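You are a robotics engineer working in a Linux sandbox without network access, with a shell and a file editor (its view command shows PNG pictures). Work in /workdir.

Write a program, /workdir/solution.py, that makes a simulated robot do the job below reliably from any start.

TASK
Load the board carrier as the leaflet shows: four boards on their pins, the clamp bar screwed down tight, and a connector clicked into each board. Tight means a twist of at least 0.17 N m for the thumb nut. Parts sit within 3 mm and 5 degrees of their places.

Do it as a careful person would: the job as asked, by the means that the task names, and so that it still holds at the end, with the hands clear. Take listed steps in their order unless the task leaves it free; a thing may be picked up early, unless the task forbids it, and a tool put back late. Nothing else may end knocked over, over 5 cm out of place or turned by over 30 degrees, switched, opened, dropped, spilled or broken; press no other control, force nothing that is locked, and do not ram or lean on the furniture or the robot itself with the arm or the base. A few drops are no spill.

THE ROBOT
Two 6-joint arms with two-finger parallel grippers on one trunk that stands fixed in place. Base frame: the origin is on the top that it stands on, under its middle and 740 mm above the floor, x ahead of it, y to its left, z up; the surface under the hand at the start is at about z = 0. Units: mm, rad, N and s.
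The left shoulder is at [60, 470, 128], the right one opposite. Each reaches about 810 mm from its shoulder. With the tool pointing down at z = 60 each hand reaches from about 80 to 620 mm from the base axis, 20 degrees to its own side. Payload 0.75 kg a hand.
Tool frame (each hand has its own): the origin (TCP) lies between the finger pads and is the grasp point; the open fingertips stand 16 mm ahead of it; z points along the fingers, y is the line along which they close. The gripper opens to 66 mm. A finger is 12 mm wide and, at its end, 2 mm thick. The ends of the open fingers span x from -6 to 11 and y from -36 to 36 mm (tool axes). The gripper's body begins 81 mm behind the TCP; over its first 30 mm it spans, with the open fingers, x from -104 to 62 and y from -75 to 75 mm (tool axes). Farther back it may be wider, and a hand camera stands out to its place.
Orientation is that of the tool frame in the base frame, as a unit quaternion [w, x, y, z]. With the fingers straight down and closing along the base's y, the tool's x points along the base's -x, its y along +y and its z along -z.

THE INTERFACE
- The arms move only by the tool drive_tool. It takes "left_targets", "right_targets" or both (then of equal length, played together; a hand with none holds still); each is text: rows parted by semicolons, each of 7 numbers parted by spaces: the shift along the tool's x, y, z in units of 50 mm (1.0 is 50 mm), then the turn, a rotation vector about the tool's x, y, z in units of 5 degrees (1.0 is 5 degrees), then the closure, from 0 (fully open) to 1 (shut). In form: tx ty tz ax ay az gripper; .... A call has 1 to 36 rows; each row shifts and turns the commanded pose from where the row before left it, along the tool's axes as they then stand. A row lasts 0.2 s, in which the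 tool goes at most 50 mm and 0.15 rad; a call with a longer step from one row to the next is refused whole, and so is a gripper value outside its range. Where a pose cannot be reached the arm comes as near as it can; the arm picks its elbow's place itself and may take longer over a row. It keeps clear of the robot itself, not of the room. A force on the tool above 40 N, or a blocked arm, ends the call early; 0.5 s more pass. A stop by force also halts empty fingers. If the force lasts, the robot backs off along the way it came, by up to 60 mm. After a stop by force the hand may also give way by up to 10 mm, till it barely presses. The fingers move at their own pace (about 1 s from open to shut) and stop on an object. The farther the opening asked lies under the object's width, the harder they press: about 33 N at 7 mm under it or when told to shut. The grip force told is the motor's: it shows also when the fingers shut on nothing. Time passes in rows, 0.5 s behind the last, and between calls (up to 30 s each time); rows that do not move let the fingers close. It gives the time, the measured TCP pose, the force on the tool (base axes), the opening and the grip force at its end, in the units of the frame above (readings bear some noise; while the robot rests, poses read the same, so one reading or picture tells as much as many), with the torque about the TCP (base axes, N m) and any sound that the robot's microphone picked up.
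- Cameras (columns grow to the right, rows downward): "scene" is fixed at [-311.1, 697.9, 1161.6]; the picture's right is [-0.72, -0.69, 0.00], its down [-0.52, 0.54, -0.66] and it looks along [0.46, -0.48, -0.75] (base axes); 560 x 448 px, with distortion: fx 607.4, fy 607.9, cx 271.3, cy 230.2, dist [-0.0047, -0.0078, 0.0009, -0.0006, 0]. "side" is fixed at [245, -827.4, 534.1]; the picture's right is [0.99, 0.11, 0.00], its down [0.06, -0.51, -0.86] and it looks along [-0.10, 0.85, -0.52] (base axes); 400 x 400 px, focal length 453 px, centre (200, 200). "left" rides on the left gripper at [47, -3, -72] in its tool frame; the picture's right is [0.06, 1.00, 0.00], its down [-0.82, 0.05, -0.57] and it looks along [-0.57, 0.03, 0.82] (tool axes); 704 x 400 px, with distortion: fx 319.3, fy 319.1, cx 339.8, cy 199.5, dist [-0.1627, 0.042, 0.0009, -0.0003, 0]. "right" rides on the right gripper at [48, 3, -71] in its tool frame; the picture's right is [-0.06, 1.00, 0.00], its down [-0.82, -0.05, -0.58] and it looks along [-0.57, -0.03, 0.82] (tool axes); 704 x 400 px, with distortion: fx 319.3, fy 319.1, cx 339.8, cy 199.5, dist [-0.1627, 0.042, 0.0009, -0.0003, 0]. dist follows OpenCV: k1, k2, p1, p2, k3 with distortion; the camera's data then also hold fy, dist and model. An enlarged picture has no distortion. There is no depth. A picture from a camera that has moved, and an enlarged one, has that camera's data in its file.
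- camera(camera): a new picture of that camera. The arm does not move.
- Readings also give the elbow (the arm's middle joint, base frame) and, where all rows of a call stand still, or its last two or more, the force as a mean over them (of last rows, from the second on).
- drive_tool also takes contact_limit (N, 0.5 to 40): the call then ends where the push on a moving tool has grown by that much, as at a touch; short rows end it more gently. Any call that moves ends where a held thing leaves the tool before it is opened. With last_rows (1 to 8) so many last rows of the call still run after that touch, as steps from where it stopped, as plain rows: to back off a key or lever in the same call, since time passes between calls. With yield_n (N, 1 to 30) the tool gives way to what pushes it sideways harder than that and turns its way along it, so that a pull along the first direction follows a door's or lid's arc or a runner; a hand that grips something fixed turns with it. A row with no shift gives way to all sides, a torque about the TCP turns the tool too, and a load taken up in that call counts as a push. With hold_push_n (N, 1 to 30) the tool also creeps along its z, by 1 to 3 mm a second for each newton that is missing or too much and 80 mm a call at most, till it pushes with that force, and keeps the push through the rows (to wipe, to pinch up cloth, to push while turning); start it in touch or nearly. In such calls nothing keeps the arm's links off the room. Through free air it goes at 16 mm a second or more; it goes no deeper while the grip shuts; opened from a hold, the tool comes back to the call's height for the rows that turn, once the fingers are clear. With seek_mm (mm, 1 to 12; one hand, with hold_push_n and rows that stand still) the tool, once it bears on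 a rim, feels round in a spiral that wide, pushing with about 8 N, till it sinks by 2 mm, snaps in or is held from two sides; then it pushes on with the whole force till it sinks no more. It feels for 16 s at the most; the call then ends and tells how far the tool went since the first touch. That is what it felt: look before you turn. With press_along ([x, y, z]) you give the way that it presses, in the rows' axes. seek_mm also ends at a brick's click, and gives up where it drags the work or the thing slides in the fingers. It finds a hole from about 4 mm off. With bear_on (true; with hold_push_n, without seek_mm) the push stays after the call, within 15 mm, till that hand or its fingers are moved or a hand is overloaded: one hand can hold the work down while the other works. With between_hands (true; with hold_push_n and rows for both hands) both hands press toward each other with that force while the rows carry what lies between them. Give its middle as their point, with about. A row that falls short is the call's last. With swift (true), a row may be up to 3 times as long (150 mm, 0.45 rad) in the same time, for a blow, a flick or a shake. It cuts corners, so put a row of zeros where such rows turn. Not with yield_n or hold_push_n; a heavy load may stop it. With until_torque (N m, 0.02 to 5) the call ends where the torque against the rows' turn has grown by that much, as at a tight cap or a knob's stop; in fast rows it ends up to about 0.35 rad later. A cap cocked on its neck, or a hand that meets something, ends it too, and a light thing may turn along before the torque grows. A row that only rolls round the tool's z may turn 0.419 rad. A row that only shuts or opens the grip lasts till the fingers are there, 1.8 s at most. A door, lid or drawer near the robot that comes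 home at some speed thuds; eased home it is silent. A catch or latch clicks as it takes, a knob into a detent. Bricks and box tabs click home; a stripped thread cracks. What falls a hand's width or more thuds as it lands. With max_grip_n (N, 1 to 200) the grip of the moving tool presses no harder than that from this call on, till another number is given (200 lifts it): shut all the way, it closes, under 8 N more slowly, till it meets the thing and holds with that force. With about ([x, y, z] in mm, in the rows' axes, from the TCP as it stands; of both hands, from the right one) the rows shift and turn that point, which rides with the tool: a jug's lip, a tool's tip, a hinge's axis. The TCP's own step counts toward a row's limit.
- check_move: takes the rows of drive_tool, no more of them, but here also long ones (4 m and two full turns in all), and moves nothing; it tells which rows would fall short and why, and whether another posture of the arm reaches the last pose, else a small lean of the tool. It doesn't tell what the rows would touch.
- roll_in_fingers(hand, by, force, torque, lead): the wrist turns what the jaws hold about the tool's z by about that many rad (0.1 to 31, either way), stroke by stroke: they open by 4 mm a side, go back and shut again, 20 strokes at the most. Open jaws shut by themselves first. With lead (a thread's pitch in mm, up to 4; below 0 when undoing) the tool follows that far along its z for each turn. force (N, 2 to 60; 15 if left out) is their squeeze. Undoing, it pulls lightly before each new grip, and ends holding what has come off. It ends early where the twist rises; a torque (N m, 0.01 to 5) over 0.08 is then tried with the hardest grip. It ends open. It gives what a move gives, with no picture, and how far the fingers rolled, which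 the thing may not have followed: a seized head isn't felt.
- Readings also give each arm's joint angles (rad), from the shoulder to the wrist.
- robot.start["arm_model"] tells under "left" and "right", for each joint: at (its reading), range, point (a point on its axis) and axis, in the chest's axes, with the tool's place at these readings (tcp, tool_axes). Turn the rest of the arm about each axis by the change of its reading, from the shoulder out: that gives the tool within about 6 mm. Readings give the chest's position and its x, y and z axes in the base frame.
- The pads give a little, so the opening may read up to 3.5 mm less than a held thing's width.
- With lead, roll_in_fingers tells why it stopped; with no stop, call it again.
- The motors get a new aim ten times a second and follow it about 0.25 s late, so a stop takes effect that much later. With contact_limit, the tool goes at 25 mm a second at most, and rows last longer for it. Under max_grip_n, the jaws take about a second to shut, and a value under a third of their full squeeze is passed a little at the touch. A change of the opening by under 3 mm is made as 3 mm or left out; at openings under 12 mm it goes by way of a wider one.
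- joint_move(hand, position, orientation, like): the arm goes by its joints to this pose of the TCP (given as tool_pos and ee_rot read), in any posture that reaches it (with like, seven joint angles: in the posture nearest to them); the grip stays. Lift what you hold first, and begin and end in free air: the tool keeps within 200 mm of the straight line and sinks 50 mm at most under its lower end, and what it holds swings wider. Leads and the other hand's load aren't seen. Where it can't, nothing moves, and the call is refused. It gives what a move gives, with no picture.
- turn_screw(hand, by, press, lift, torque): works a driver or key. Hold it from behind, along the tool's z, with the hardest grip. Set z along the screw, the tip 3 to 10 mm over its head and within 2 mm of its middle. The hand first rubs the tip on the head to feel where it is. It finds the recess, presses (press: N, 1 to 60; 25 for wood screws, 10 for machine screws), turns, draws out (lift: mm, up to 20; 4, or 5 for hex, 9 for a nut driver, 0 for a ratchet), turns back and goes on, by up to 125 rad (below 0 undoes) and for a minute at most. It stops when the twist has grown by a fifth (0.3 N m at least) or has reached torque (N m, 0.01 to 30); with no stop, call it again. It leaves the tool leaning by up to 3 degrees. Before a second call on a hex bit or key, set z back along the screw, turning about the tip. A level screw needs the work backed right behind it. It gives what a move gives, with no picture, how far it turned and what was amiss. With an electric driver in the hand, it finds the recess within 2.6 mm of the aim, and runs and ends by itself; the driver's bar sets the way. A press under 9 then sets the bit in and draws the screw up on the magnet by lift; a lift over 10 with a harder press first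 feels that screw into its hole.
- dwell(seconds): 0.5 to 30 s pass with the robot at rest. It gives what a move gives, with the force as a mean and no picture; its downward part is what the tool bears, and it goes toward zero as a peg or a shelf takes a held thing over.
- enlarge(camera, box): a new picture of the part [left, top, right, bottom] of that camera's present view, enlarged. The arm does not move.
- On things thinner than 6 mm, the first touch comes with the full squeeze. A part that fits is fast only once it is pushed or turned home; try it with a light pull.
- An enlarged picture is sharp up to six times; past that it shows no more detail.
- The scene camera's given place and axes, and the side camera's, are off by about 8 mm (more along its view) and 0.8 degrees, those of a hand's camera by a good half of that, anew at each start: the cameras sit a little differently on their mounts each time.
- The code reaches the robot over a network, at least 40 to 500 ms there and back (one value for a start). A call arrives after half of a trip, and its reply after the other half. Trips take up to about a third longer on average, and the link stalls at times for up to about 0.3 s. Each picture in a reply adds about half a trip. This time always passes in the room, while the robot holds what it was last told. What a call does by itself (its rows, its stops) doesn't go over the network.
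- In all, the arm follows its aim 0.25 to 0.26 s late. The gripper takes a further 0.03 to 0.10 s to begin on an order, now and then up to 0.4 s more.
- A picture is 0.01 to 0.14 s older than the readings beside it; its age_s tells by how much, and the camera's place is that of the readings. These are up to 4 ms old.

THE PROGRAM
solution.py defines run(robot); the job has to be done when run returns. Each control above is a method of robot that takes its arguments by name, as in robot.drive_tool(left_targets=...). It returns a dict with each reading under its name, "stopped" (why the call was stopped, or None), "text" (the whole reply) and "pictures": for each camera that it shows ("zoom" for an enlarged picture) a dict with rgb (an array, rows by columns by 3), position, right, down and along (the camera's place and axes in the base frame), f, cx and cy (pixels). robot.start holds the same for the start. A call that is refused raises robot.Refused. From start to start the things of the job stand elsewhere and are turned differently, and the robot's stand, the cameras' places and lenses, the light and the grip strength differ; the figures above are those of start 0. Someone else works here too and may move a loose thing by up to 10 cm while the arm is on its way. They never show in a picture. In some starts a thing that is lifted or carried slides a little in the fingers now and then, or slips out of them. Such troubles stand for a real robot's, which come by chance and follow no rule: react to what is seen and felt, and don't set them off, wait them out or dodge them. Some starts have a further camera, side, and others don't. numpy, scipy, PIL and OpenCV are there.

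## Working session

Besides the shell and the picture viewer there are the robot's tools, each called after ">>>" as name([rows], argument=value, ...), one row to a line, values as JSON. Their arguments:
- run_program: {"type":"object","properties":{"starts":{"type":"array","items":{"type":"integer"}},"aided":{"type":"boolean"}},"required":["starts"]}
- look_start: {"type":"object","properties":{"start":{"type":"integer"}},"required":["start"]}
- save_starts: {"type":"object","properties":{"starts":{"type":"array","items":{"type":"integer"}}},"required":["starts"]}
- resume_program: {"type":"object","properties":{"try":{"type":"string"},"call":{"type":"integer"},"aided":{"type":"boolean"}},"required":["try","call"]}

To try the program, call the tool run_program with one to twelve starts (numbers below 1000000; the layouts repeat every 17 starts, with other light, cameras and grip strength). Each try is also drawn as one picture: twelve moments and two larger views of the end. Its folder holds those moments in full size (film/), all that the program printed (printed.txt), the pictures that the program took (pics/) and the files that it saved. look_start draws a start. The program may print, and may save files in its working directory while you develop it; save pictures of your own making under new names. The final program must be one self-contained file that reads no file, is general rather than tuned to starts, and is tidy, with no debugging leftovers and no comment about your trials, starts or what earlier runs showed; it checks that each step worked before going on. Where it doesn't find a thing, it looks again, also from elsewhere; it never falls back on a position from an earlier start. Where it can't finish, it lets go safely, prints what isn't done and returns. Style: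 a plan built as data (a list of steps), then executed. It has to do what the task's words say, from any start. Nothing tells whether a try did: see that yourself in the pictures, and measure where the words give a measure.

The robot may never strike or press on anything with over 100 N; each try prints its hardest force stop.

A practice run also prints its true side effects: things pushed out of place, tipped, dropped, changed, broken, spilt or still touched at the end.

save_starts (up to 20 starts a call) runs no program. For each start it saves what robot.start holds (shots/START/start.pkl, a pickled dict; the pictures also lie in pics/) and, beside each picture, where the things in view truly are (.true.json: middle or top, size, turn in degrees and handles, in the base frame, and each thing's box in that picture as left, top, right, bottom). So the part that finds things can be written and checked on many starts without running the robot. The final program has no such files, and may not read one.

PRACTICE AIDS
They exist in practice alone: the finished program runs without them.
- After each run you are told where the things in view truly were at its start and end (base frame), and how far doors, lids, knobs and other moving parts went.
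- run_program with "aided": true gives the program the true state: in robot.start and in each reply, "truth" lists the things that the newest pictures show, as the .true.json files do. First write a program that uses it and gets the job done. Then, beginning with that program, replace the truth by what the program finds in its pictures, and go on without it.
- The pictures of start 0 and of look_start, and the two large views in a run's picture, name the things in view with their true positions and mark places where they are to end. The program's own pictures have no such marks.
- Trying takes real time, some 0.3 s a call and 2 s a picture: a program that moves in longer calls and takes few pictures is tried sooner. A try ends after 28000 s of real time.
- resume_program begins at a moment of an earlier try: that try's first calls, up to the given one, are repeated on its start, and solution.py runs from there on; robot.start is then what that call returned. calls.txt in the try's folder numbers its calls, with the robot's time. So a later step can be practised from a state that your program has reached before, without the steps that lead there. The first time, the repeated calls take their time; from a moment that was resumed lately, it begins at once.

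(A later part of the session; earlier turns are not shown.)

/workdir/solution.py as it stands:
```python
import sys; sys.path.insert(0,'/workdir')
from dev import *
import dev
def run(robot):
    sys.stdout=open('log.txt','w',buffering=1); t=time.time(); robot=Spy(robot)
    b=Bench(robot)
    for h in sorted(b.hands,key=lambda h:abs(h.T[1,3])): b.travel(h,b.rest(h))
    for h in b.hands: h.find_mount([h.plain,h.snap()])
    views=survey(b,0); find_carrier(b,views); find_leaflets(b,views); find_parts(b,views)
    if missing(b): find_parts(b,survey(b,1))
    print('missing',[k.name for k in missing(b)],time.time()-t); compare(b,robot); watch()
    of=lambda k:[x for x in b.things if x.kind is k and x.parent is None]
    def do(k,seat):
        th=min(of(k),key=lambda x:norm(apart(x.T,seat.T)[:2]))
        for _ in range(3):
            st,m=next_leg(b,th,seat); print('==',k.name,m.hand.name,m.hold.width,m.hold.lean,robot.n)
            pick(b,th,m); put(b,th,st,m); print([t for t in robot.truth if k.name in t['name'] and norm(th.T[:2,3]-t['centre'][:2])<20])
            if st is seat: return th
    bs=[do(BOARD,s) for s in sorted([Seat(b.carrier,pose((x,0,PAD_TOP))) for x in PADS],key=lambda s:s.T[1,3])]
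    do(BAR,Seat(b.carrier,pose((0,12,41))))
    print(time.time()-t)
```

```bash
cd /workdir; cat runs/017_start18/log.txt | cut -c1-220
```

```text
missing [] 175.45323491096497
  vs truth carrier [ 5.7 -0.5] -0.5
  vs truth board [4.4 0.4] -0.3
  vs truth board [4.6 0.7] -0.3
  vs truth board [4.5 0.6] -0.3
  vs truth board [4.7 1. ] -0.4
  vs truth bar [ 3.3 -4.4] 179.1
  vs truth connector [ 2.4 -3.4] 0.1
  vs truth nut [4.3 3. ] -162.3
  vs truth connector [ 1.7 -2.9] -0.4
  vs truth nut [ 0.4 -1.5] -108.9
  vs truth connector [-0.4 -2.2] -0.3
  vs truth connector [ 1.9 -0.7] 0.1
== board left 54 24 75
  0 see_resti l board f=0.77 L=749 at [335.8 233.3  12.1] yaw -90.2 tilt 0.1 d [0.2 0.6 0.1 0.  0.1 0.1] 0.3s
  1 see_resti l board f=0.83 L=744 at [335.7 233.3  12. ] yaw -90.2 tilt 0.1 d [-0.1 -0.1 -0.1  0.1 -0.  -0. ] 0.1s
  2 see_held l board f=0.75 L=707 at [301.2 -89.2  55. ] yaw -93.1 tilt 1.1 d [-0.7  1.1  0.1  0.3 -0.2 -0.1] 0.1s
  3 see_resti l carri f=0.63 L=769 at [307.9  -2.3   0.2] yaw -93.4 tilt 0.1 d [0.3 1.1 0.2 0.  0.1 0.1] 0.2s
  4 see_held l board f=0.72 L=708 at [302.9 -92.3  41. ] yaw -93.8 tilt 0.6 d [-0.  -0.  -0.   0.1  0.  -0. ] 0.1s
  5 see_resti l carri f=0.61 L=725 at [308.   -2.3   0.1] yaw -93.4 tilt 0.1 d [ 0.1  0.  -0.   0.  -0.   0. ] 0.1s
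   line up 0 0.69 [-0.24  0.55  8.42  0.57  0.12 -0.33]
  6 see_held l board f=0.72 L=707 at [303.  -92.9  40.2] yaw -93.9 tilt 0.2 d [ 0.   0.   0.  -0.1 -0.  -0. ] 0.1s
  7 see_resti l carri f=0.59 L=715 at [307.8  -2.3   0.3] yaw -93.4 tilt 0.1 d [-0.2  0.   0.2  0.   0.  -0. ] 0.1s
   line up 1 0.65 [ 0.37  0.23  7.51  0.19 -0.36 -0.44]
  8 see_held l board f=0.71 L=708 at [304.7 -93.5  41.2] yaw -93.5 tilt 1.1 d [ 0. -0. -0.  0.  0. -0.] 0.1s
  9 see_resti l carri f=0.60 L=782 at [308.1  -2.    0.2] yaw -93.4 tilt 0.1 d [ 0.3  0.3 -0.1 -0.  -0.  -0. ] 0.1s
   line up 2 2.01 [ 1.69 -1.08  8.97 -1.05 -0.46 -0.  ]
 10 see_held l board f=0.74 L=714 at [300.6 -88.2  42.9] yaw -94.2 tilt 2.2 d [ 0.   0.2 -0.9  1.6 -1.6 -0.6] 0.1s
 11 see_resti l carri f=0.56 L=730 at [308.1  -2.3   0.2] yaw -93.4 tilt 0.1 d [ 0.  -0.2  0.   0.   0.1  0. ] 0.1s
   line up 3 5.44 [-2.78  4.5  10.39  2.03 -1.1  -0.73]
      lower 5.0 -3.36 [-1.6   2.71 13.75  1.61 -1.33 -0.71] [-1.7, 1.5, -1.4]
 12 see_resti l carri f=0.71 L=934 at [307.9  -2.6  -0. ] yaw -93.4 tilt 0.1 d [-0.2 -0.3 -0.3 -0.1 -0.  -0. ] 0.1s
 13 see_resti l board f=0.47 L=734 at [301.6 -90.2  38. ] yaw -94.0 tilt 0.5 d [-1.   2.2  5.9 -0.1  0.4 -0.6] 0.1s
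   seated [-1.02  2.18  5.85 -0.14  0.42 -0.61]
[{'name': 'sensor board', 'centre': [296.0, -90.0, 41.0], 'size': [44.0, 54.0, 11.0], 'yaw': -93.0, 'tilt': 7, 'foot_top_z': [32.0, 51.0]}]
== board left 44 0 176
 14 see_resti l board f=0.73 L=814 at [252.  237.6  12. ] yaw -96.4 tilt 0.1 d [ 0.5  0.1  0.  -0.  -0.1 -0.1] 0.1s
 15 see_resti l board f=0.79 L=805 at [251.8 237.9  12.1] yaw -96.4 tilt 0.2 d [-0.2  0.3  0.1  0.  -0.1  0. ] 0.1s
 16 see_held l board f=0.68 L=734 at [307.5 -32.6  57.3] yaw -93.4 tilt 1.4 d [ 0.1 -0.1  0.2  0.2  0.5 -0.1] 0.1s
 17 see_resti l carri f=0.62 L=798 at [307.6  -2.9   0.3] yaw -93.5 tilt 0.0 d [-0.2 -0.4  0.3  0.  -0.1 -0.1] 0.1s
 18 see_held l board f=0.68 L=735 at [306.4 -34.3  50.1] yaw -93.4 tilt 1.9 d [-0.  -0.   0.   0.   0.1  0. ] 0.1s
 19 see_resti l carri f=0.66 L=811 at [307.6  -3.1   0.3] yaw -93.4 tilt 0.2 d [-0.  -0.1 -0.  -0.   0.2  0.1] 0.1s
   line up 0 1.47 [ 0.66 -1.29 17.7   1.35  1.26  0.02]
 20 see_held l board f=0.68 L=735 at [305.7 -32.9  39.1] yaw -93.5 tilt 0.4 d [ 0.   0.   0.1  0.  -0.4 -0. ] 0.1s
 21 see_resti l carri f=0.77 L=861 at [307.3  -2.9   0.2] yaw -93.5 tilt 0.2 d [-0.3  0.1 -0.1 -0.   0.  -0. ] 0.1s
   line up 1 0.39 [ 0.34 -0.17  6.72  0.39 -0.38 -0.01]
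      lower 5.0 3.52 [-0.14  0.33  3.2   0.36 -0.39 -0.03] [3.0, -7.1, -0.7]
      lower 2.9 2.15 [-0.21  0.4   1.05  0.28 -0.43 -0.03] [3.3, -6.8, 0.8]
      lower 1.6 0.64 [ 0.38  0.08  0.41  0.13 -0.51  0.01] [3.5, -5.6, 1.4]
      lower 1.5 0.05 [ 0.65 -0.48  0.36 -0.04 -0.6   0.01] [1.6, -4.7, 1.9]
      lower 1.5 0.25 [ 0.63 -0.36  0.11 -0.06 -0.61  0.01] [3.4, -7.3, 6.6]
      lower 1.5 -0.14 [ 0.57 -0.24  0.25 -0.09 -0.62  0.01] [2.9, -6.1, 6.4]
 22 see_resti l carri f=0.74 L=948 at [307.6  -3.    0.1] yaw -93.5 tilt 0.2 d [ 0.3 -0.1 -0.1  0.1 -0.1 -0. ] 0.1s
 23 see_resti l board f=0.77 L=812 at [305.9 -33.1  32.6] yaw -93.5 tilt 0.2 d [-0.  -0.1  0.4 -0.  -0.3 -0. ] 0.1s
   seated [-0.01 -0.1   0.45 -0.   -0.31 -0.  ]
[{'name': 'sensor board', 'centre': [300.0, -33.0, 37.0], 'size': [44.0, 54.0, 11.0], 'yaw': -93.0, 'tilt': 0, 'foot_top_z': [32.0, 43.0]}]
== board left 44 0 241
 24 see_resti l board f=0.74 L=809 at [339.2 306.6  12. ] yaw -94.4 tilt 0.2 d [-0.2  0.3  0.  -0.  -0.2 -0.1] 0.1s
 25 see_resti l board f=0.79 L=805 at [339.  306.5  12.2] yaw -94.4 tilt 0.2 d [-0.2 -0.1  0.2  0.  -0.   0. ] 0.0s
 26 see_held l board f=0.69 L=734 at [309.8  27.   57.1] yaw -93.8 tilt 1.2 d [ 0.3  0.3 -0.  -0.2  0.3 -0.4] 0.1s
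 27 see_resti l carri f=0.62 L=826 at [306.9  -2.3  -0. ] yaw -93.5 tilt 0.1 d [-0.7  0.7 -0.1  0.1 -0.1 -0. ] 0.1s
 28 see_held l board f=0.68 L=736 at [308.5  27.6  40.4] yaw -93.8 tilt 1.3 d [-0.  -0.   0.1  0.  -0.3  0. ] 0.1s
 29 see_resti l carri f=0.66 L=760 at [306.7  -2.2   0.2] yaw -93.5 tilt 0.1 d [-0.2  0.1  0.2 -0.   0.  -0. ] 0.1s
   line up 0 0.3 [ 0.15 -0.26  8.2   0.91  0.65 -0.21]
      lower 5.0 1.9 [ 0.69 -0.95  6.3   0.61  0.49 -0.17] [0.9, -1.9, 0.3]
      lower 4.8 4.63 [ 0.26 -0.01  1.67  0.53  0.44 -0.16] [0.5, -1.8, 1.6]
      lower 2.0 1.34 [ 0.05  0.18  0.33  0.5   0.41 -0.18] [2.1, -2.5, 3.2]
      lower 1.5 0.1 [ 0.21 -0.04  0.23  0.43  0.37 -0.17] [1.8, -1.8, 8.2]
      lower 1.5 -0.25 [ 0.37 -0.54  0.48  0.27  0.29 -0.41] [0.2, -2.4, 8.3]
      lower 1.5 0.12 [ 0.31 -0.38  0.36  0.27  0.29 -0.4 ] [-0.5, 0.3, 9.1]
 30 see_resti l carri f=0.80 L=1106 at [306.6  -2.5   0. ] yaw -93.5 tilt 0.2 d [-0.1 -0.3 -0.2 -0.1  0.2  0. ] 0.1s
 31 see_resti l board f=0.77 L=812 at [308.1  27.2  32.5] yaw -93.8 tilt 0.1 d [-0.5 -0.2  0.4  0.  -0.4 -0.3] 0.1s
   seated [-0.47 -0.21  0.41  0.01 -0.35 -0.33]
[{'name': 'sensor board', 'centre': [303.0, 27.0, 37.0], 'size': [44.0, 54.0, 11.0], 'yaw': -93.0, 'tilt': 0, 'foot_top_z': [32.0, 43.0]}]
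== board left 54 0 281
 32 see_resti l board f=0.69 L=849 at [255.4 311.5  11.9] yaw -91.4 tilt 0.4 d [-0.2  0.5 -0.1 -0.4 -0.  -0. ] 0.1s
 33 see_resti l board f=0.74 L=832 at [255.1 311.9  12.1] yaw -91.4 tilt 0.4 d [-0.3  0.4  0.2  0.  -0.   0. ] 0.1s
 34 see_held l board f=0.67 L=784 at [314.4  87.   58.9] yaw -93.1 tilt 0.5 d [-0.  -0.7 -0.  -0.  -0.2 -0. ] 0.1s
 35 see_resti l carri f=0.68 L=563 at [306.4  -2.    0.5] yaw -93.4 tilt 0.3 d [-0.2  0.5  0.5 -0.2 -0.3  0.1] 0.1s
 36 see_held l board f=0.69 L=784 at [311.7  88.9  40.9] yaw -93.2 tilt 0.8 d [ 0.  -0.   0.  -0.1  0.   0. ] 0.1s
 37 see_resti l carri f=0.55 L=579 at [306.   -1.8   0.5] yaw -93.4 tilt 0.1 d [-0.4  0.2  0.1  0.1 -0.   0. ] 0.1s
   line up 0 0.65 [ 0.52 -0.28  8.11  0.72  0.67  0.19]
 38 see_held l board f=0.69 L=784 at [311.4  88.7  41. ] yaw -93.7 tilt 2.1 d [-0.  0. -0.  0.  0.  0.] 0.1s
 39 see_resti l carri f=0.57 L=574 at [305.7  -1.7   1.2] yaw -93.4 tilt 0.3 d [-0.3  0.1  0.6 -0.1  0.2 -0. ] 0.1s
   line up 1 0.42 [ 0.25 -0.33  7.75 -1.53 -1.13 -0.18]
      lower 5.0 3.36 [ 0.01 -0.02  4.39 -1.72 -1.25 -0.18] [1.3, -1.4, 2.9]
      lower 3.6 3.93 [ 0.3  -0.3   0.46 -1.73 -1.26 -0.18] [0.5, -1.1, 5.6]
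      lower 1.5 0.19 [ 0.39 -0.44  0.27 -1.78 -1.3  -0.18] [-0.2, -0.4, 6.8]
      lower 1.5 0.2 [ 0.58 -0.73  0.07 -1.85 -1.35 -0.18] [0.0, 0.1, 10.4]
      lower 1.5 0.51 [ 0.55 -0.88 -0.43 -1.98 -1.42 -0.3 ] [0.2, -1.6, 11.5]
      lower 1.5 0.51 [ 0.67 -0.95 -0.94 -2.07 -1.49 -0.29] [0.6, -1.3, 13.7]
      lower 1.5 0.13 [ 0.7  -1.07 -1.08 -2.16 -1.55 -0.3 ] [-0.4, -0.1, 15.9]
      lower 1.5 -0.02 [ 0.5  -0.94 -1.05 -2.34 -1.66 -0.31] [-1.0, 1.5, 17.0]
      lower 1.5 0.07 [ 0.48 -0.92 -1.13 -2.5  -1.76 -0.31] [-0.6, 2.1, 19.8]
 40 see_resti l carri f=0.61 L=574 at [306.2  -2.2   0.4] yaw -93.4 tilt 0.2 d [ 0.5 -0.5 -0.8  0.  -0.2 -0. ] 0.1s
 41 see_resti l board f=0.67 L=804 at [311.6  87.9  32.5] yaw -93.0 tilt 0.5 d [ 0.   0.1  0.3 -0.3  0.   0.4] 0.1s
   seated [ 0.03  0.08  0.34 -0.28  0.    0.42]
[{'name': 'sensor board', 'centre': [307.0, 87.0, 37.0], 'size': [44.0, 54.0, 11.0], 'yaw': -93.0, 'tilt': 0, 'foot_top_z': [32.0, 43.0]}]
== bar right 16 0 340
 42 see_resti r bar f=0.98 L=317 at [432.1 -51.5  12.3] yaw 90.1 tilt 0.0 d [-0.2 -0.   0.3  0.  -0.  -0.1] 0.1s
 43 see_resti r bar f=0.97 L=312 at [431.9 -51.7  11.8] yaw 90.1 tilt 0.0 d [-0.2 -0.2 -0.4  0.  -0.   0. ] 0.1s
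 44 see_held r bar f=0.85 L=296 at [321.3 -10.8  62.7] yaw 83.6 tilt 3.2 d [ 0.2 -1.2 -0.  -0.3  0.  -0.9] 0.1s
 45 see_resti r carri f=0.55 L=497 at [306.3  -4.4   0.7] yaw -93.3 tilt 0.6 d [ 0.1 -2.3  0.3 -0.3 -0.2  0.2] 0.1s
 46 see_held r bar f=0.77 L=296 at [317.1  -4.3  61.9] yaw 90.0 tilt 0.4 d [-0.1  0.   0.2 -0.3 -0.   0.1] 0.1s
 47 see_resti r carri f=0.55 L=303 at [306.   -1.8  -1.4] yaw -93.3 tilt 0.6 d [-0.3  2.7 -2.1 -0.   0.  -0. ] 0.1s
   line up 0 8.6 [ 0.35 -2.86 22.77  0.82 -0.26  3.34]
 48 see_held r bar f=0.88 L=292 at [316.7  -0.9  61.1] yaw 86.5 tilt 1.2 d [-0.  -0.3  0.2 -1.9  0.1  0.1] 0.1s
 49 see_resti r carri f=0.57 L=349 at [306.1  -1.8  -1.3] yaw -93.4 tilt 0.6 d [ 0.1 -0.   0.2  0.   0.  -0. ] 0.1s
   line up 1 0.66 [-0.37  0.46 21.82  0.32 -1.08 -0.04]
 50 see_held r bar f=0.85 L=289 at [316.8  -1.2  61.1] yaw 86.7 tilt 0.8 d [-0.  -0.2  0.  -0.7 -0.   0.1] 0.1s
 51 see_resti r carri f=0.57 L=344 at [306.1  -1.6  -1.3] yaw -93.3 tilt 0.6 d [-0.   0.2 -0.  -0.   0.1  0. ] 0.1s
   line up 2 0.15 [-0.09 -0.08 21.59  0.42 -0.74 -0.01]
      lower 5.0 0.0 [ 0.14  0.26 21.58  0.51 -0.8  -0.02] [-3.9, -5.6, 10.0]
 52 see_resti r carri f=0.51 L=652 at [306.2  -2.8  -1.3] yaw -93.5 tilt 0.4 d [ 0.2 -1.2 -0.   0.2 -0.  -0.2] 0.1s
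 53 see_resti r bar f=0.49 L=319 at [316.3  -4.9  38.6] yaw 86.7 tilt 0.5 d [-1.8 -1.7 -1.2 -0.1  0.   0.2] 0.0s
   seated [-1.82 -1.7  -1.16 -0.07  0.    0.19]
[{'name': 'clamp bar', 'centre': [313.0, 1.0, 66.0], 'size': [290.0, 16.0, 10.0], 'yaw': 87.0, 'tilt': 0, 'foot_top_z': [61.0, 71.0]}]
1023.6670753955841
```

```bash
cd /workdir; ls runs; cat xarm.py; ls runs/017_start22 runs/017_start22/pics | head -30; ls runs/017_start22/pics | wc -l; sed -n '95,112p' runs/017_start22/calls.txt | cut -c1-200; tail -2 runs/017_start22/calls.txt | cut -c1-200; cat runs/017_start22/printed.txt
```

```text
002_start8
003_start10
004_start10
005_start10
005_start14
006_start11
007_start10
008_start10
009_start10
009_start3
010_start0
011_start10
012_start6
013_start18
013_start19
013_start20
013_start22
013_start24
013_start25
013_start26
013_start29
013_start32
013_start33
014_start20
014_start25
014_start26
015_start0
015_start20
016_start20
016_start25
016_start26
016_start29
017_start18
017_start22
from dev import *
def tool(r,h):
    q=r[h+'_ee_rot']; return pose(r[h+'_tool_pos'],turn=Rotation.from_quat([*q[1:],q[0]]).as_matrix())
def down(p,yaw=0,pitch=0): return pose(p,turn=spin([0,0,np.radians(yaw)])@spin([0,np.radians(pitch),0])@np.diag([-1.,1,-1]))
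class XArm:
    def __init__(s,robot,h):
        s.r=robot;s.h=h;s.k=Linkage(robot.start,h);s.g=0.;s.read(robot.start);s.C=s.T.copy()
        s.X=inverse(s.T)@View(robot.start['pictures'][h]).told
    def read(s,r):
        s.last=r; s.T=tool(r,s.h); qr=np.array(r[s.h+'_joint angles'])[s.k.used]; s.qr=qr
        J=s.k.jacobian(qr)[:3]; e=s.T[:3,3]-s.k.forward(qr)[:3,3]
        s.q=qr+np.linalg.solve(J.T@J/0.1**2+np.eye(6)/0.0003**2,J.T@e/0.1**2); s.F=np.array(r[s.h+'_wrist_force']); s.M=np.array(r[s.h+'_wrist_torque'])
    def send(s,Ts,**kw):
        for i in range(0,len(Ts),36):
            rows=[]
            for T in Ts[i:i+36]:
                d=untwist(inverse(s.C)@T); rows.append(' '.join('%.6f'%v for v in [*d[:3]/50,*np.degrees(d[3:])/5,s.g])); s.C=T
            r=s.r.drive_tool(**{s.h+'_targets':'; '.join(rows)},**kw); s.read(r)
            if r['stopped']: print('STOP',r['stopped']); s.C=s.T.copy(); return r
        return r
    def move(s,T,step=35,hold=0,**kw):
        rv=spin_vector(s.C[:3,:3].T@T[:3,:3]); d=T[:3,3]-s.C[:3,3]
        n=max(1,int(np.ceil(max(norm(d)/step,norm(rv)/0.14))))
        Ts=[pose(s.C[:3,3]+d*k/n,turn=s.C[:3,:3]@spin(rv*k/n)) for k in range(1,n+1)]
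        assert all(s.ok(t) for t in Ts),'unreachable'
        return s.send(Ts+[T]*hold,**kw)
    def ok(s,T):
        q=s.k.solve(T); return q is not None and q[2]>0.45 and np.all(q>s.k.limits[:,0]+.03) and np.all(q<s.k.limits[:,1]-.03)
    def jq(s,qs,**kw): return s.send([s.k.forward(q) for q in qs],**kw)
    @property
    def qc(s): return s.k.solve(s.C)
runs/017_start22:
calls.txt
film
film.png
log.txt
o
pics
printed.txt
solution.py

runs/017_start22/pics:
000_left.json
000_left.png
000_right.json
000_right.png
000_scene.json
000_scene.png
000_side.json
000_side.png
006_left.json
006_left.png
008_right.json
008_right.png
012_left.json
012_left.png
014_left.json
014_left.png
016_left.json
016_left.png
019_left.json
134
95 202.1 s enlarge
96 205.9 s drive_tool
97 209.4 s drive_tool
98 212.8 s drive_tool
99 214.1 s drive_tool
100 215.2 s drive_tool
101 216.2 s drive_tool
102 216.4 s enlarge
103 218.5 s drive_tool
104 220.2 s drive_tool
105 221.2 s drive_tool
106 222.3 s drive_tool
107 223.4 s drive_tool
108 224.4 s drive_tool
109 227.3 s drive_tool
110 228.7 s drive_tool
111 228.9 s enlarge
112 230.2 s drive_tool
440 814.2 s drive_tool
441 814.4 s enlarge
```

```bash
cd /workdir; for r in 009_start10 009_start3 010_start0 011_start10 012_start6; do echo "=== $r"; ls runs/$r; cat runs/$r/solution.py | cut -c1-220; head -c 2500 runs/$r/printed.txt; done
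```

```text
=== 009_start10
calls.txt
film
film.png
log.pkl
pics
printed.txt
solution.py
import sys; sys.path.insert(0,'/workdir')
from xarm import *
def run(robot):
    L=XArm(robot,'left'); R=XArm(robot,'right'); log=[]
    L.move(down([280,380,200]))
    T0=down([280,-80,110]); R.move(T0)
    def rec(tag): log.append(dict(tag=tag,qc=R.qc,q=R.q,qr=R.qr,T=R.T,C=R.C,F=R.F,M=R.M,t=R.last['t']))
    for i in range(12): R.read(robot.dwell(seconds=0.8)); rec('dwell')
    for i in range(12): R.send([R.C]); rec('zero')
    for i in range(12): R.send([pose([0,0,0.01])@R.C]); rec('tiny')
    for i in range(12): R.send([R.C@pose(turn=spin([0,0,1e-5]))]); rec('tinyrot')
    for name,step,kw in (('fast',15,{}),('mid',4,{}),('slow',1.5,{}),('lim',4,dict(contact_limit=20))):
        for i in range(10):
            R.move(pose([0,0,15])@T0); R.move(T0,step=step,**kw); rec(name)
    for rep in range(2):
        R.move(pose([0,0,15])@T0); R.move(T0)
        for i in range(20): R.move(pose([0,0,-1])@R.C); rec('creep')
    pickle.dump(log,open('log.pkl','wb'))
=== 009_start3
calls.txt
film
film.png
log.pkl
pics
printed.txt
solution.py
import sys; sys.path.insert(0,'/workdir')
from xarm import *
def run(robot):
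    L=XArm(robot,'left'); R=XArm(robot,'right'); log=[]
    L.move(down([280,380,200]))
    T0=down([280,-80,110]); R.move(T0)
    def rec(tag): log.append(dict(tag=tag,qc=R.qc,q=R.q,qr=R.qr,T=R.T,C=R.C,F=R.F,M=R.M,t=R.last['t']))
    for i in range(12): R.read(robot.dwell(seconds=0.8)); rec('dwell')
    for i in range(12): R.send([R.C]); rec('zero')
    for i in range(12): R.send([pose([0,0,0.01])@R.C]); rec('tiny')
    for i in range(12): R.send([R.C@pose(turn=spin([0,0,1e-5]))]); rec('tinyrot')
    for name,step,kw in (('fast',15,{}),('mid',4,{}),('slow',1.5,{}),('lim',4,dict(contact_limit=20))):
        for i in range(10):
            R.move(pose([0,0,15])@T0); R.move(T0,step=step,**kw); rec(name)
    for rep in range(2):
        R.move(pose([0,0,15])@T0); R.move(T0)
        for i in range(20): R.move(pose([0,0,-1])@R.C); rec('creep')
    pickle.dump(log,open('log.pkl','wb'))
=== 010_start0
calls.txt
film
film.png
pics
printed.txt
solution.py
import sys; sys.path.insert(0,'/workdir')
from xarm import *
def run(robot):
    a=XArm(robot,'right'); print(a.k.limits, robot.start['chest position'],robot.start['chest axes'])
    a.move(down([330,-330,200]),hold=2)
    def raw(rows,n=1):
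        for _ in range(n): r=robot.drive_tool(right_targets='; '.join(rows))
        a.read(r); return r
    def show(t): print(t,a.T[:3,3],np.round(a.q*1000,1))
    show('start')
    c=robot.check_move(right_targets='-12 0 0 0 0 0 0'); print({k:v for k,v in c.items() if k!='pictures'})
    raw(['0 0 0.1 0 0 0 0']*4); show('down20')
    r=raw(['0 0 0.004 0 0 0 0']*36,2); show('0.004 x72 =14.4'); print(r['text'])
    raw(['0 0 0.0012 0 0 0 0']*36,4); show('0.0012 x144 =8.6')
    raw(['0 0 0.0004 0 0 0 0']*36,6); show('0.0004 x216 =4.3')
    raw(['0 0 0 0 0 0.2 0']*4); show('roll 4deg')
    raw(['0 0 0 0 0 0.014 0']*36,2); show('roll .014x72=88mrad')
    raw(['0 0 0 0 0 0.004 0']*36,4); show('roll .004x144=50mrad')
    raw(['0 0 0 0 0.2 0 0']*4); show('pitch 4deg')
    raw(['0 0 0 0 0.014 0 0']*36,2); show('pitch .014x72=88mrad')
    raw(['0 0 0 0 0.004 0 0']*36,4); show('pitch .004x144=50mrad')
    for g in (0.2,0.4,0.6,0.8,0.9,0.5):
        r=raw(['0 0 0 0 0 0 %g'%g]); print(g,r['right_opening'],r['t'])
    for box in ([240,100,440,300],[280,100,400,300],[240,150,440,250],[0,0,704,400],[200,-50,500,250]):
        try: p=robot.enlarge(camera='right',box=box)['pictures']['zoom']; print(box,p['rgb'].shape,p['f'],p['cx'],p['cy'],p['position'],p['right'],list(p))
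        except Exception as e: print(e)
    print(robot.check_move(right_targets='6 5 2 0 0 0 0; 0 4 0 0 0 0 0')['text'])
    print(robot.check_move(right_targets='5.5 6 3 0 0 0 0')['text'])
[[-3.05  3.05]
 [-1.82  1.22]
 [ 0.03  3.11]
 [-3.05  3.05]
 [-1.83  2.2 ]
 [-3.05  3.05]] [-0.0, 0.0, 128.2] [[1.0, 0.0004, 0.0], [-0.0004, 1.0, 0.0], [0.0, 0.0, 1.0]]
start [ 332.5 -331.2  203. ] [ 469.3 -177.7 1852.6    2.2 1457.2  464. ]
{'stopped': None, 'text': 'right hand would fall short: row 1 (row 1: the arm is stretched; short by 348.0 mm and 0.0 rad; no clear posture reaches the last pose from here)', 'right hand would fall short': 'row 1 (row 1: the arm is stretched; short by 348.0 mm and 0.0 rad; no clear posture reaches the last pose from here)', 'truth': [{'name': 'board carrier', 'centre': [252.0, -47.0, 31.0], 'size': [300.0, 110.0, 63.0], 'yaw': -91.0, 'tilt': 0, 'foot_top_z': [0.0, 63.0]}, {'name': 'sensor board', 'centre': [112.0, 235.0, 17.0], 'size': [44.0, 54.0, 11.0], 'yaw': -64.0, 'tilt': 0, 'foot_top_z': [12.0, 23.0]}, {'name': 'sensor board', 'centre': [142.0, 168.0, 17.0], 'size': [44.0, 54.0, 11.0], 'yaw': -69.0, 'tilt': 0, 'foot_top_z': [12.0, 23.0]}, {'name': 'sensor board', 'centre': [189.0, 269.0, 17.0], 'size': [44.0, 54.0, 11.0], 'yaw': -67.0, 'tilt': 0, 'foot_top_z': [12.0, 23.0]}, {'name': 'sensor board', 'centre': [219.0, 201.0, 17.0], 'size': [44.0, 54.0, 11.0], 'yaw': -63.0, 'tilt': 0, 'foot_top_z': [12.0, 23.0]}, {'name': 'clamp bar', 'centre': [355.0, -33.0, 17.0], 'size': [290.0, 16.0, 10.0], 'yaw': -90.0, 'tilt': 0, 'foot_top_z': [12.0, 22.0]}, {'name': 'sensor connector', 'centre': [262.0, -397.0, 19.0], 'size': [24.0, 14.0, 38.0], 'yaw': -13.0, 'tilt': 0, 'foot_top_z': [0.0, 38.0]}, {'name': 'sensor connector', 'centre': [364.0, -237.0,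 19.0], 'size': [24.0, 14.0, 38.0], 'yaw': -39.0, 'tilt': 0, 'foot_top_z': [0.0, 38.0]}, {'name': 'sensor connector', 'centre': [352.0, -292.0, 19.0], 'size': [24.0, 14.0, 38.0], 'yaw': -164.0, 'tilt': 0, 'foot_top_z': [0.0, 38.0]}, {'name': 'sensor connector', 'centre': [371.0, -330.0, 19.0], 'size': [24.0, 14.0, 38.0], 'yaw': 92.0, 'tilt': 0, 'foot_top_z': [0.0, 38.0]}, {'name': 'thumb nut', 'centre': [194.0, -232.0, 7.0], 'size': [24.0, 24.0, 14.0], 'yaw': -72.0, 'tilt': 0, 'foot_top_z': [0.0, 14.0]}, {'name': 'thumb nut', 'centre': [201.0, -294.0, 7.0], 'size': [24.0, 24.0, 14.0], 'yaw': 35.0, 'tilt': 0, 'foot_top_z': [0.0, 14.0]}, {'name': 'scorched sensor plug', 'centre': [364.0, 580.0, 19.0], 'size': [24.0, 14.0, 38.0], 'yaw': -84.0, 'tilt': 0, 'foot_top_z': [0.0, 38.0]}, {'name': 'sensor unit leaflet', 'centre': [553.0, 610.0, 133.0], 'size': [420.0, 193.0, 265.0], 'yaw'=== 011_start10
calls.txt
film
film.png
pics
printed.txt
solution.py
import sys; sys.path.insert(0,'/workdir')
from xarm import *
def run(robot):
    L=XArm(robot,'left'); R=XArm(robot,'right'); rng=np.random.default_rng(1)
    L.move(down([280,380,200])); out={}
    for p,yaw,pitch in (([260,-150,110],0,0),([270,50,110],60,0),([240,100,110],90,-25)):
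        T0=down(p,yaw,pitch); R.move(T0); r=np.array([p[0]-60,p[1]+470,0.]); r/=norm(r); t=np.array([-r[1],r[0],0]); z=np.array([0,0,1.])
        ways={'plain':[6*z,12*z,9*z,6*z,4.5*z,3*z,2*z,z,0*z],
              'slant':[6*z+3*t,12*z+6*t,12*z+6*t,9*z+4*t,6*z+2.5*t,4.5*z+1.5*t,3*z+.8*t,2*z+.3*t,z,0*z],
              'wiggle':[6*z]+[(12-k*.5)*z+t*a for k,a in enumerate([4,4,-3.5,-3.5,3,3,-2.6,-2.6,2.2,2.2,-1.8,-1.8,1.4,1.4,-1,-1,.5,.5,0,0,0,0,0,0,0])]}
        for name,way in ways.items():
            trim=np.zeros(3); E=[]; D=[]
            for trial in range(5):
                goal=T0[:3,3]+rng.normal(size=3)*[1.5,1.5,0]; e=[]
                for k in range(4):
                    R.send([pose(goal+trim+w,turn=T0[:3,:3]) for w in way]); m=goal-R.T[:3,3]; e.append([m@r,m@t,m[2]]); trim+=m*(1 if k==0 and trial==0 else 0.7)
                a=R.T[:3,3].copy(); R.read(robot.dwell(seconds=2)); b=R.T[:3,3]-a; R.move(pose(-4*z)@R.C,step=0.8); d=R.T[:3,3]-a; D.append([b@r,b@t,b[2],d@r,d@t,d[2]]); E.append(e)
            E=np.array(E); D=np.array(D)
            print(p,name,'first',np.sqrt((E[1:,0]**2).mean(0)),'later',np.sqrt((E[1:,1:]**2).mean((0,1))),'dwell',D.mean(0)[:3],'desc',D.mean(0)[3:],D.std(0)[3:],'rot',np.degrees(spin_vector(R.T[:3,:3]@T0[:3,:3].T)))
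[260, -150, 110] plain first [0.33 0.92 1.66] later [0.56 0.31 0.84] dwell [-0.27 -0.03 -0.34] desc [ 0.22 -0.05 -2.3 ] [0.32 0.29 0.77] rot [ 0.11 -0.34  0.  ]
[260, -150, 110] slant first [0.37 0.25 2.44] later [0.66 0.5  0.77] dwell [-0.22 -0.14 -0.48] desc [-0.26 -0.45 -3.42] [0.87 0.27 1.  ] rot [ 0.23 -0.46  0.11]
[260, -150, 110] wiggle first [0.57 0.52 1.45] later [0.6  0.38 0.78] dwell [-0.29  0.05 -0.46] desc [ 0.    0.07 -3.18] [0.41 0.03 0.57] rot [ 0.23 -0.34  0.  ]
[270, 50, 110] plain first [0.65 1.7  5.61] later [0.36 0.7  2.73] dwell [-0.12  0.04 -0.1 ] desc [-0.15  0.16 -5.4 ] [0.33 0.13 1.33] rot [-1.02 -0.06 -0.25]
[270, 50, 110] slant first [0.69 0.76 3.62] later [0.73 0.29 3.62] dwell [-0.07 -0.16  0.18] desc [ 0.36 -0.24 -2.72] [0.42 0.19 2.16] rot [-0.91 -0.26 -0.25]
[270, 50, 110] wiggle first [0.22 0.45 2.24] later [0.44 0.39 2.15] dwell [-0.09  0.01  0.14] desc [-0.03 -0.1  -4.  ] [0.44 0.14 0.97] rot [-1.02 -0.06 -0.25]
[240, 100, 110] plain first [0.58 1.09 3.61] later [0.47 0.49 1.82] dwell [-0.16  0.05 -0.44] desc [ 0.34 -0.02 -1.74] [0.23 0.17 0.89] rot [-0.33 -0.65 -0.06]
[240, 100, 110] slant first [0.81 0.37 3.09] later [0.58 0.32 1.28] dwell [-0.25 -0.08 -0.52] desc [ 0.03 -0.22 -2.68] [0.29 0.14 0.81] rot [-0.92 -0.41 -0.01]
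[240, 100, 110] wiggle first [0.81 0.42 5.63] later [0.86 0.48 1.51] dwell [-0.12 -0.02 -0.38] desc [ 0.21  0.   -1.92] [0.52 0.18 1.43] rot [-0.5  -0.47 -0.11]
=== 012_start6
calls.txt
film
film.png
log.pkl
pics
printed.txt
solution.py
import sys; sys.path.insert(0,'/workdir')
from dev import *
def run(robot):
    b=Bench(robot); out=[]; t=time.time()
    for h in sorted(b.hands,key=lambda h:abs(h.T[1,3]),reverse=True)[::-1]: b.travel(h,b.rest(h))
    for h in b.hands:
        s=np.sign(h.linkage.base[1])
        for x,p in ((130,15),(260,0),(330,-15)):
            b.travel(h,pointing((x,s*240,300),0,p)); v=h.snap(); v.hand=h.name; v.maps={}; out.append(dict(v.__dict__,rgb=v.rgb.astype(np.uint8),tone=None,screen=None,fingers=None))
        b.travel(h,b.rest(h))
    pickle.dump(dict(views=out,start=robot.start),open('log.pkl','wb')); print(time.time()-t)
36.95177125930786
```

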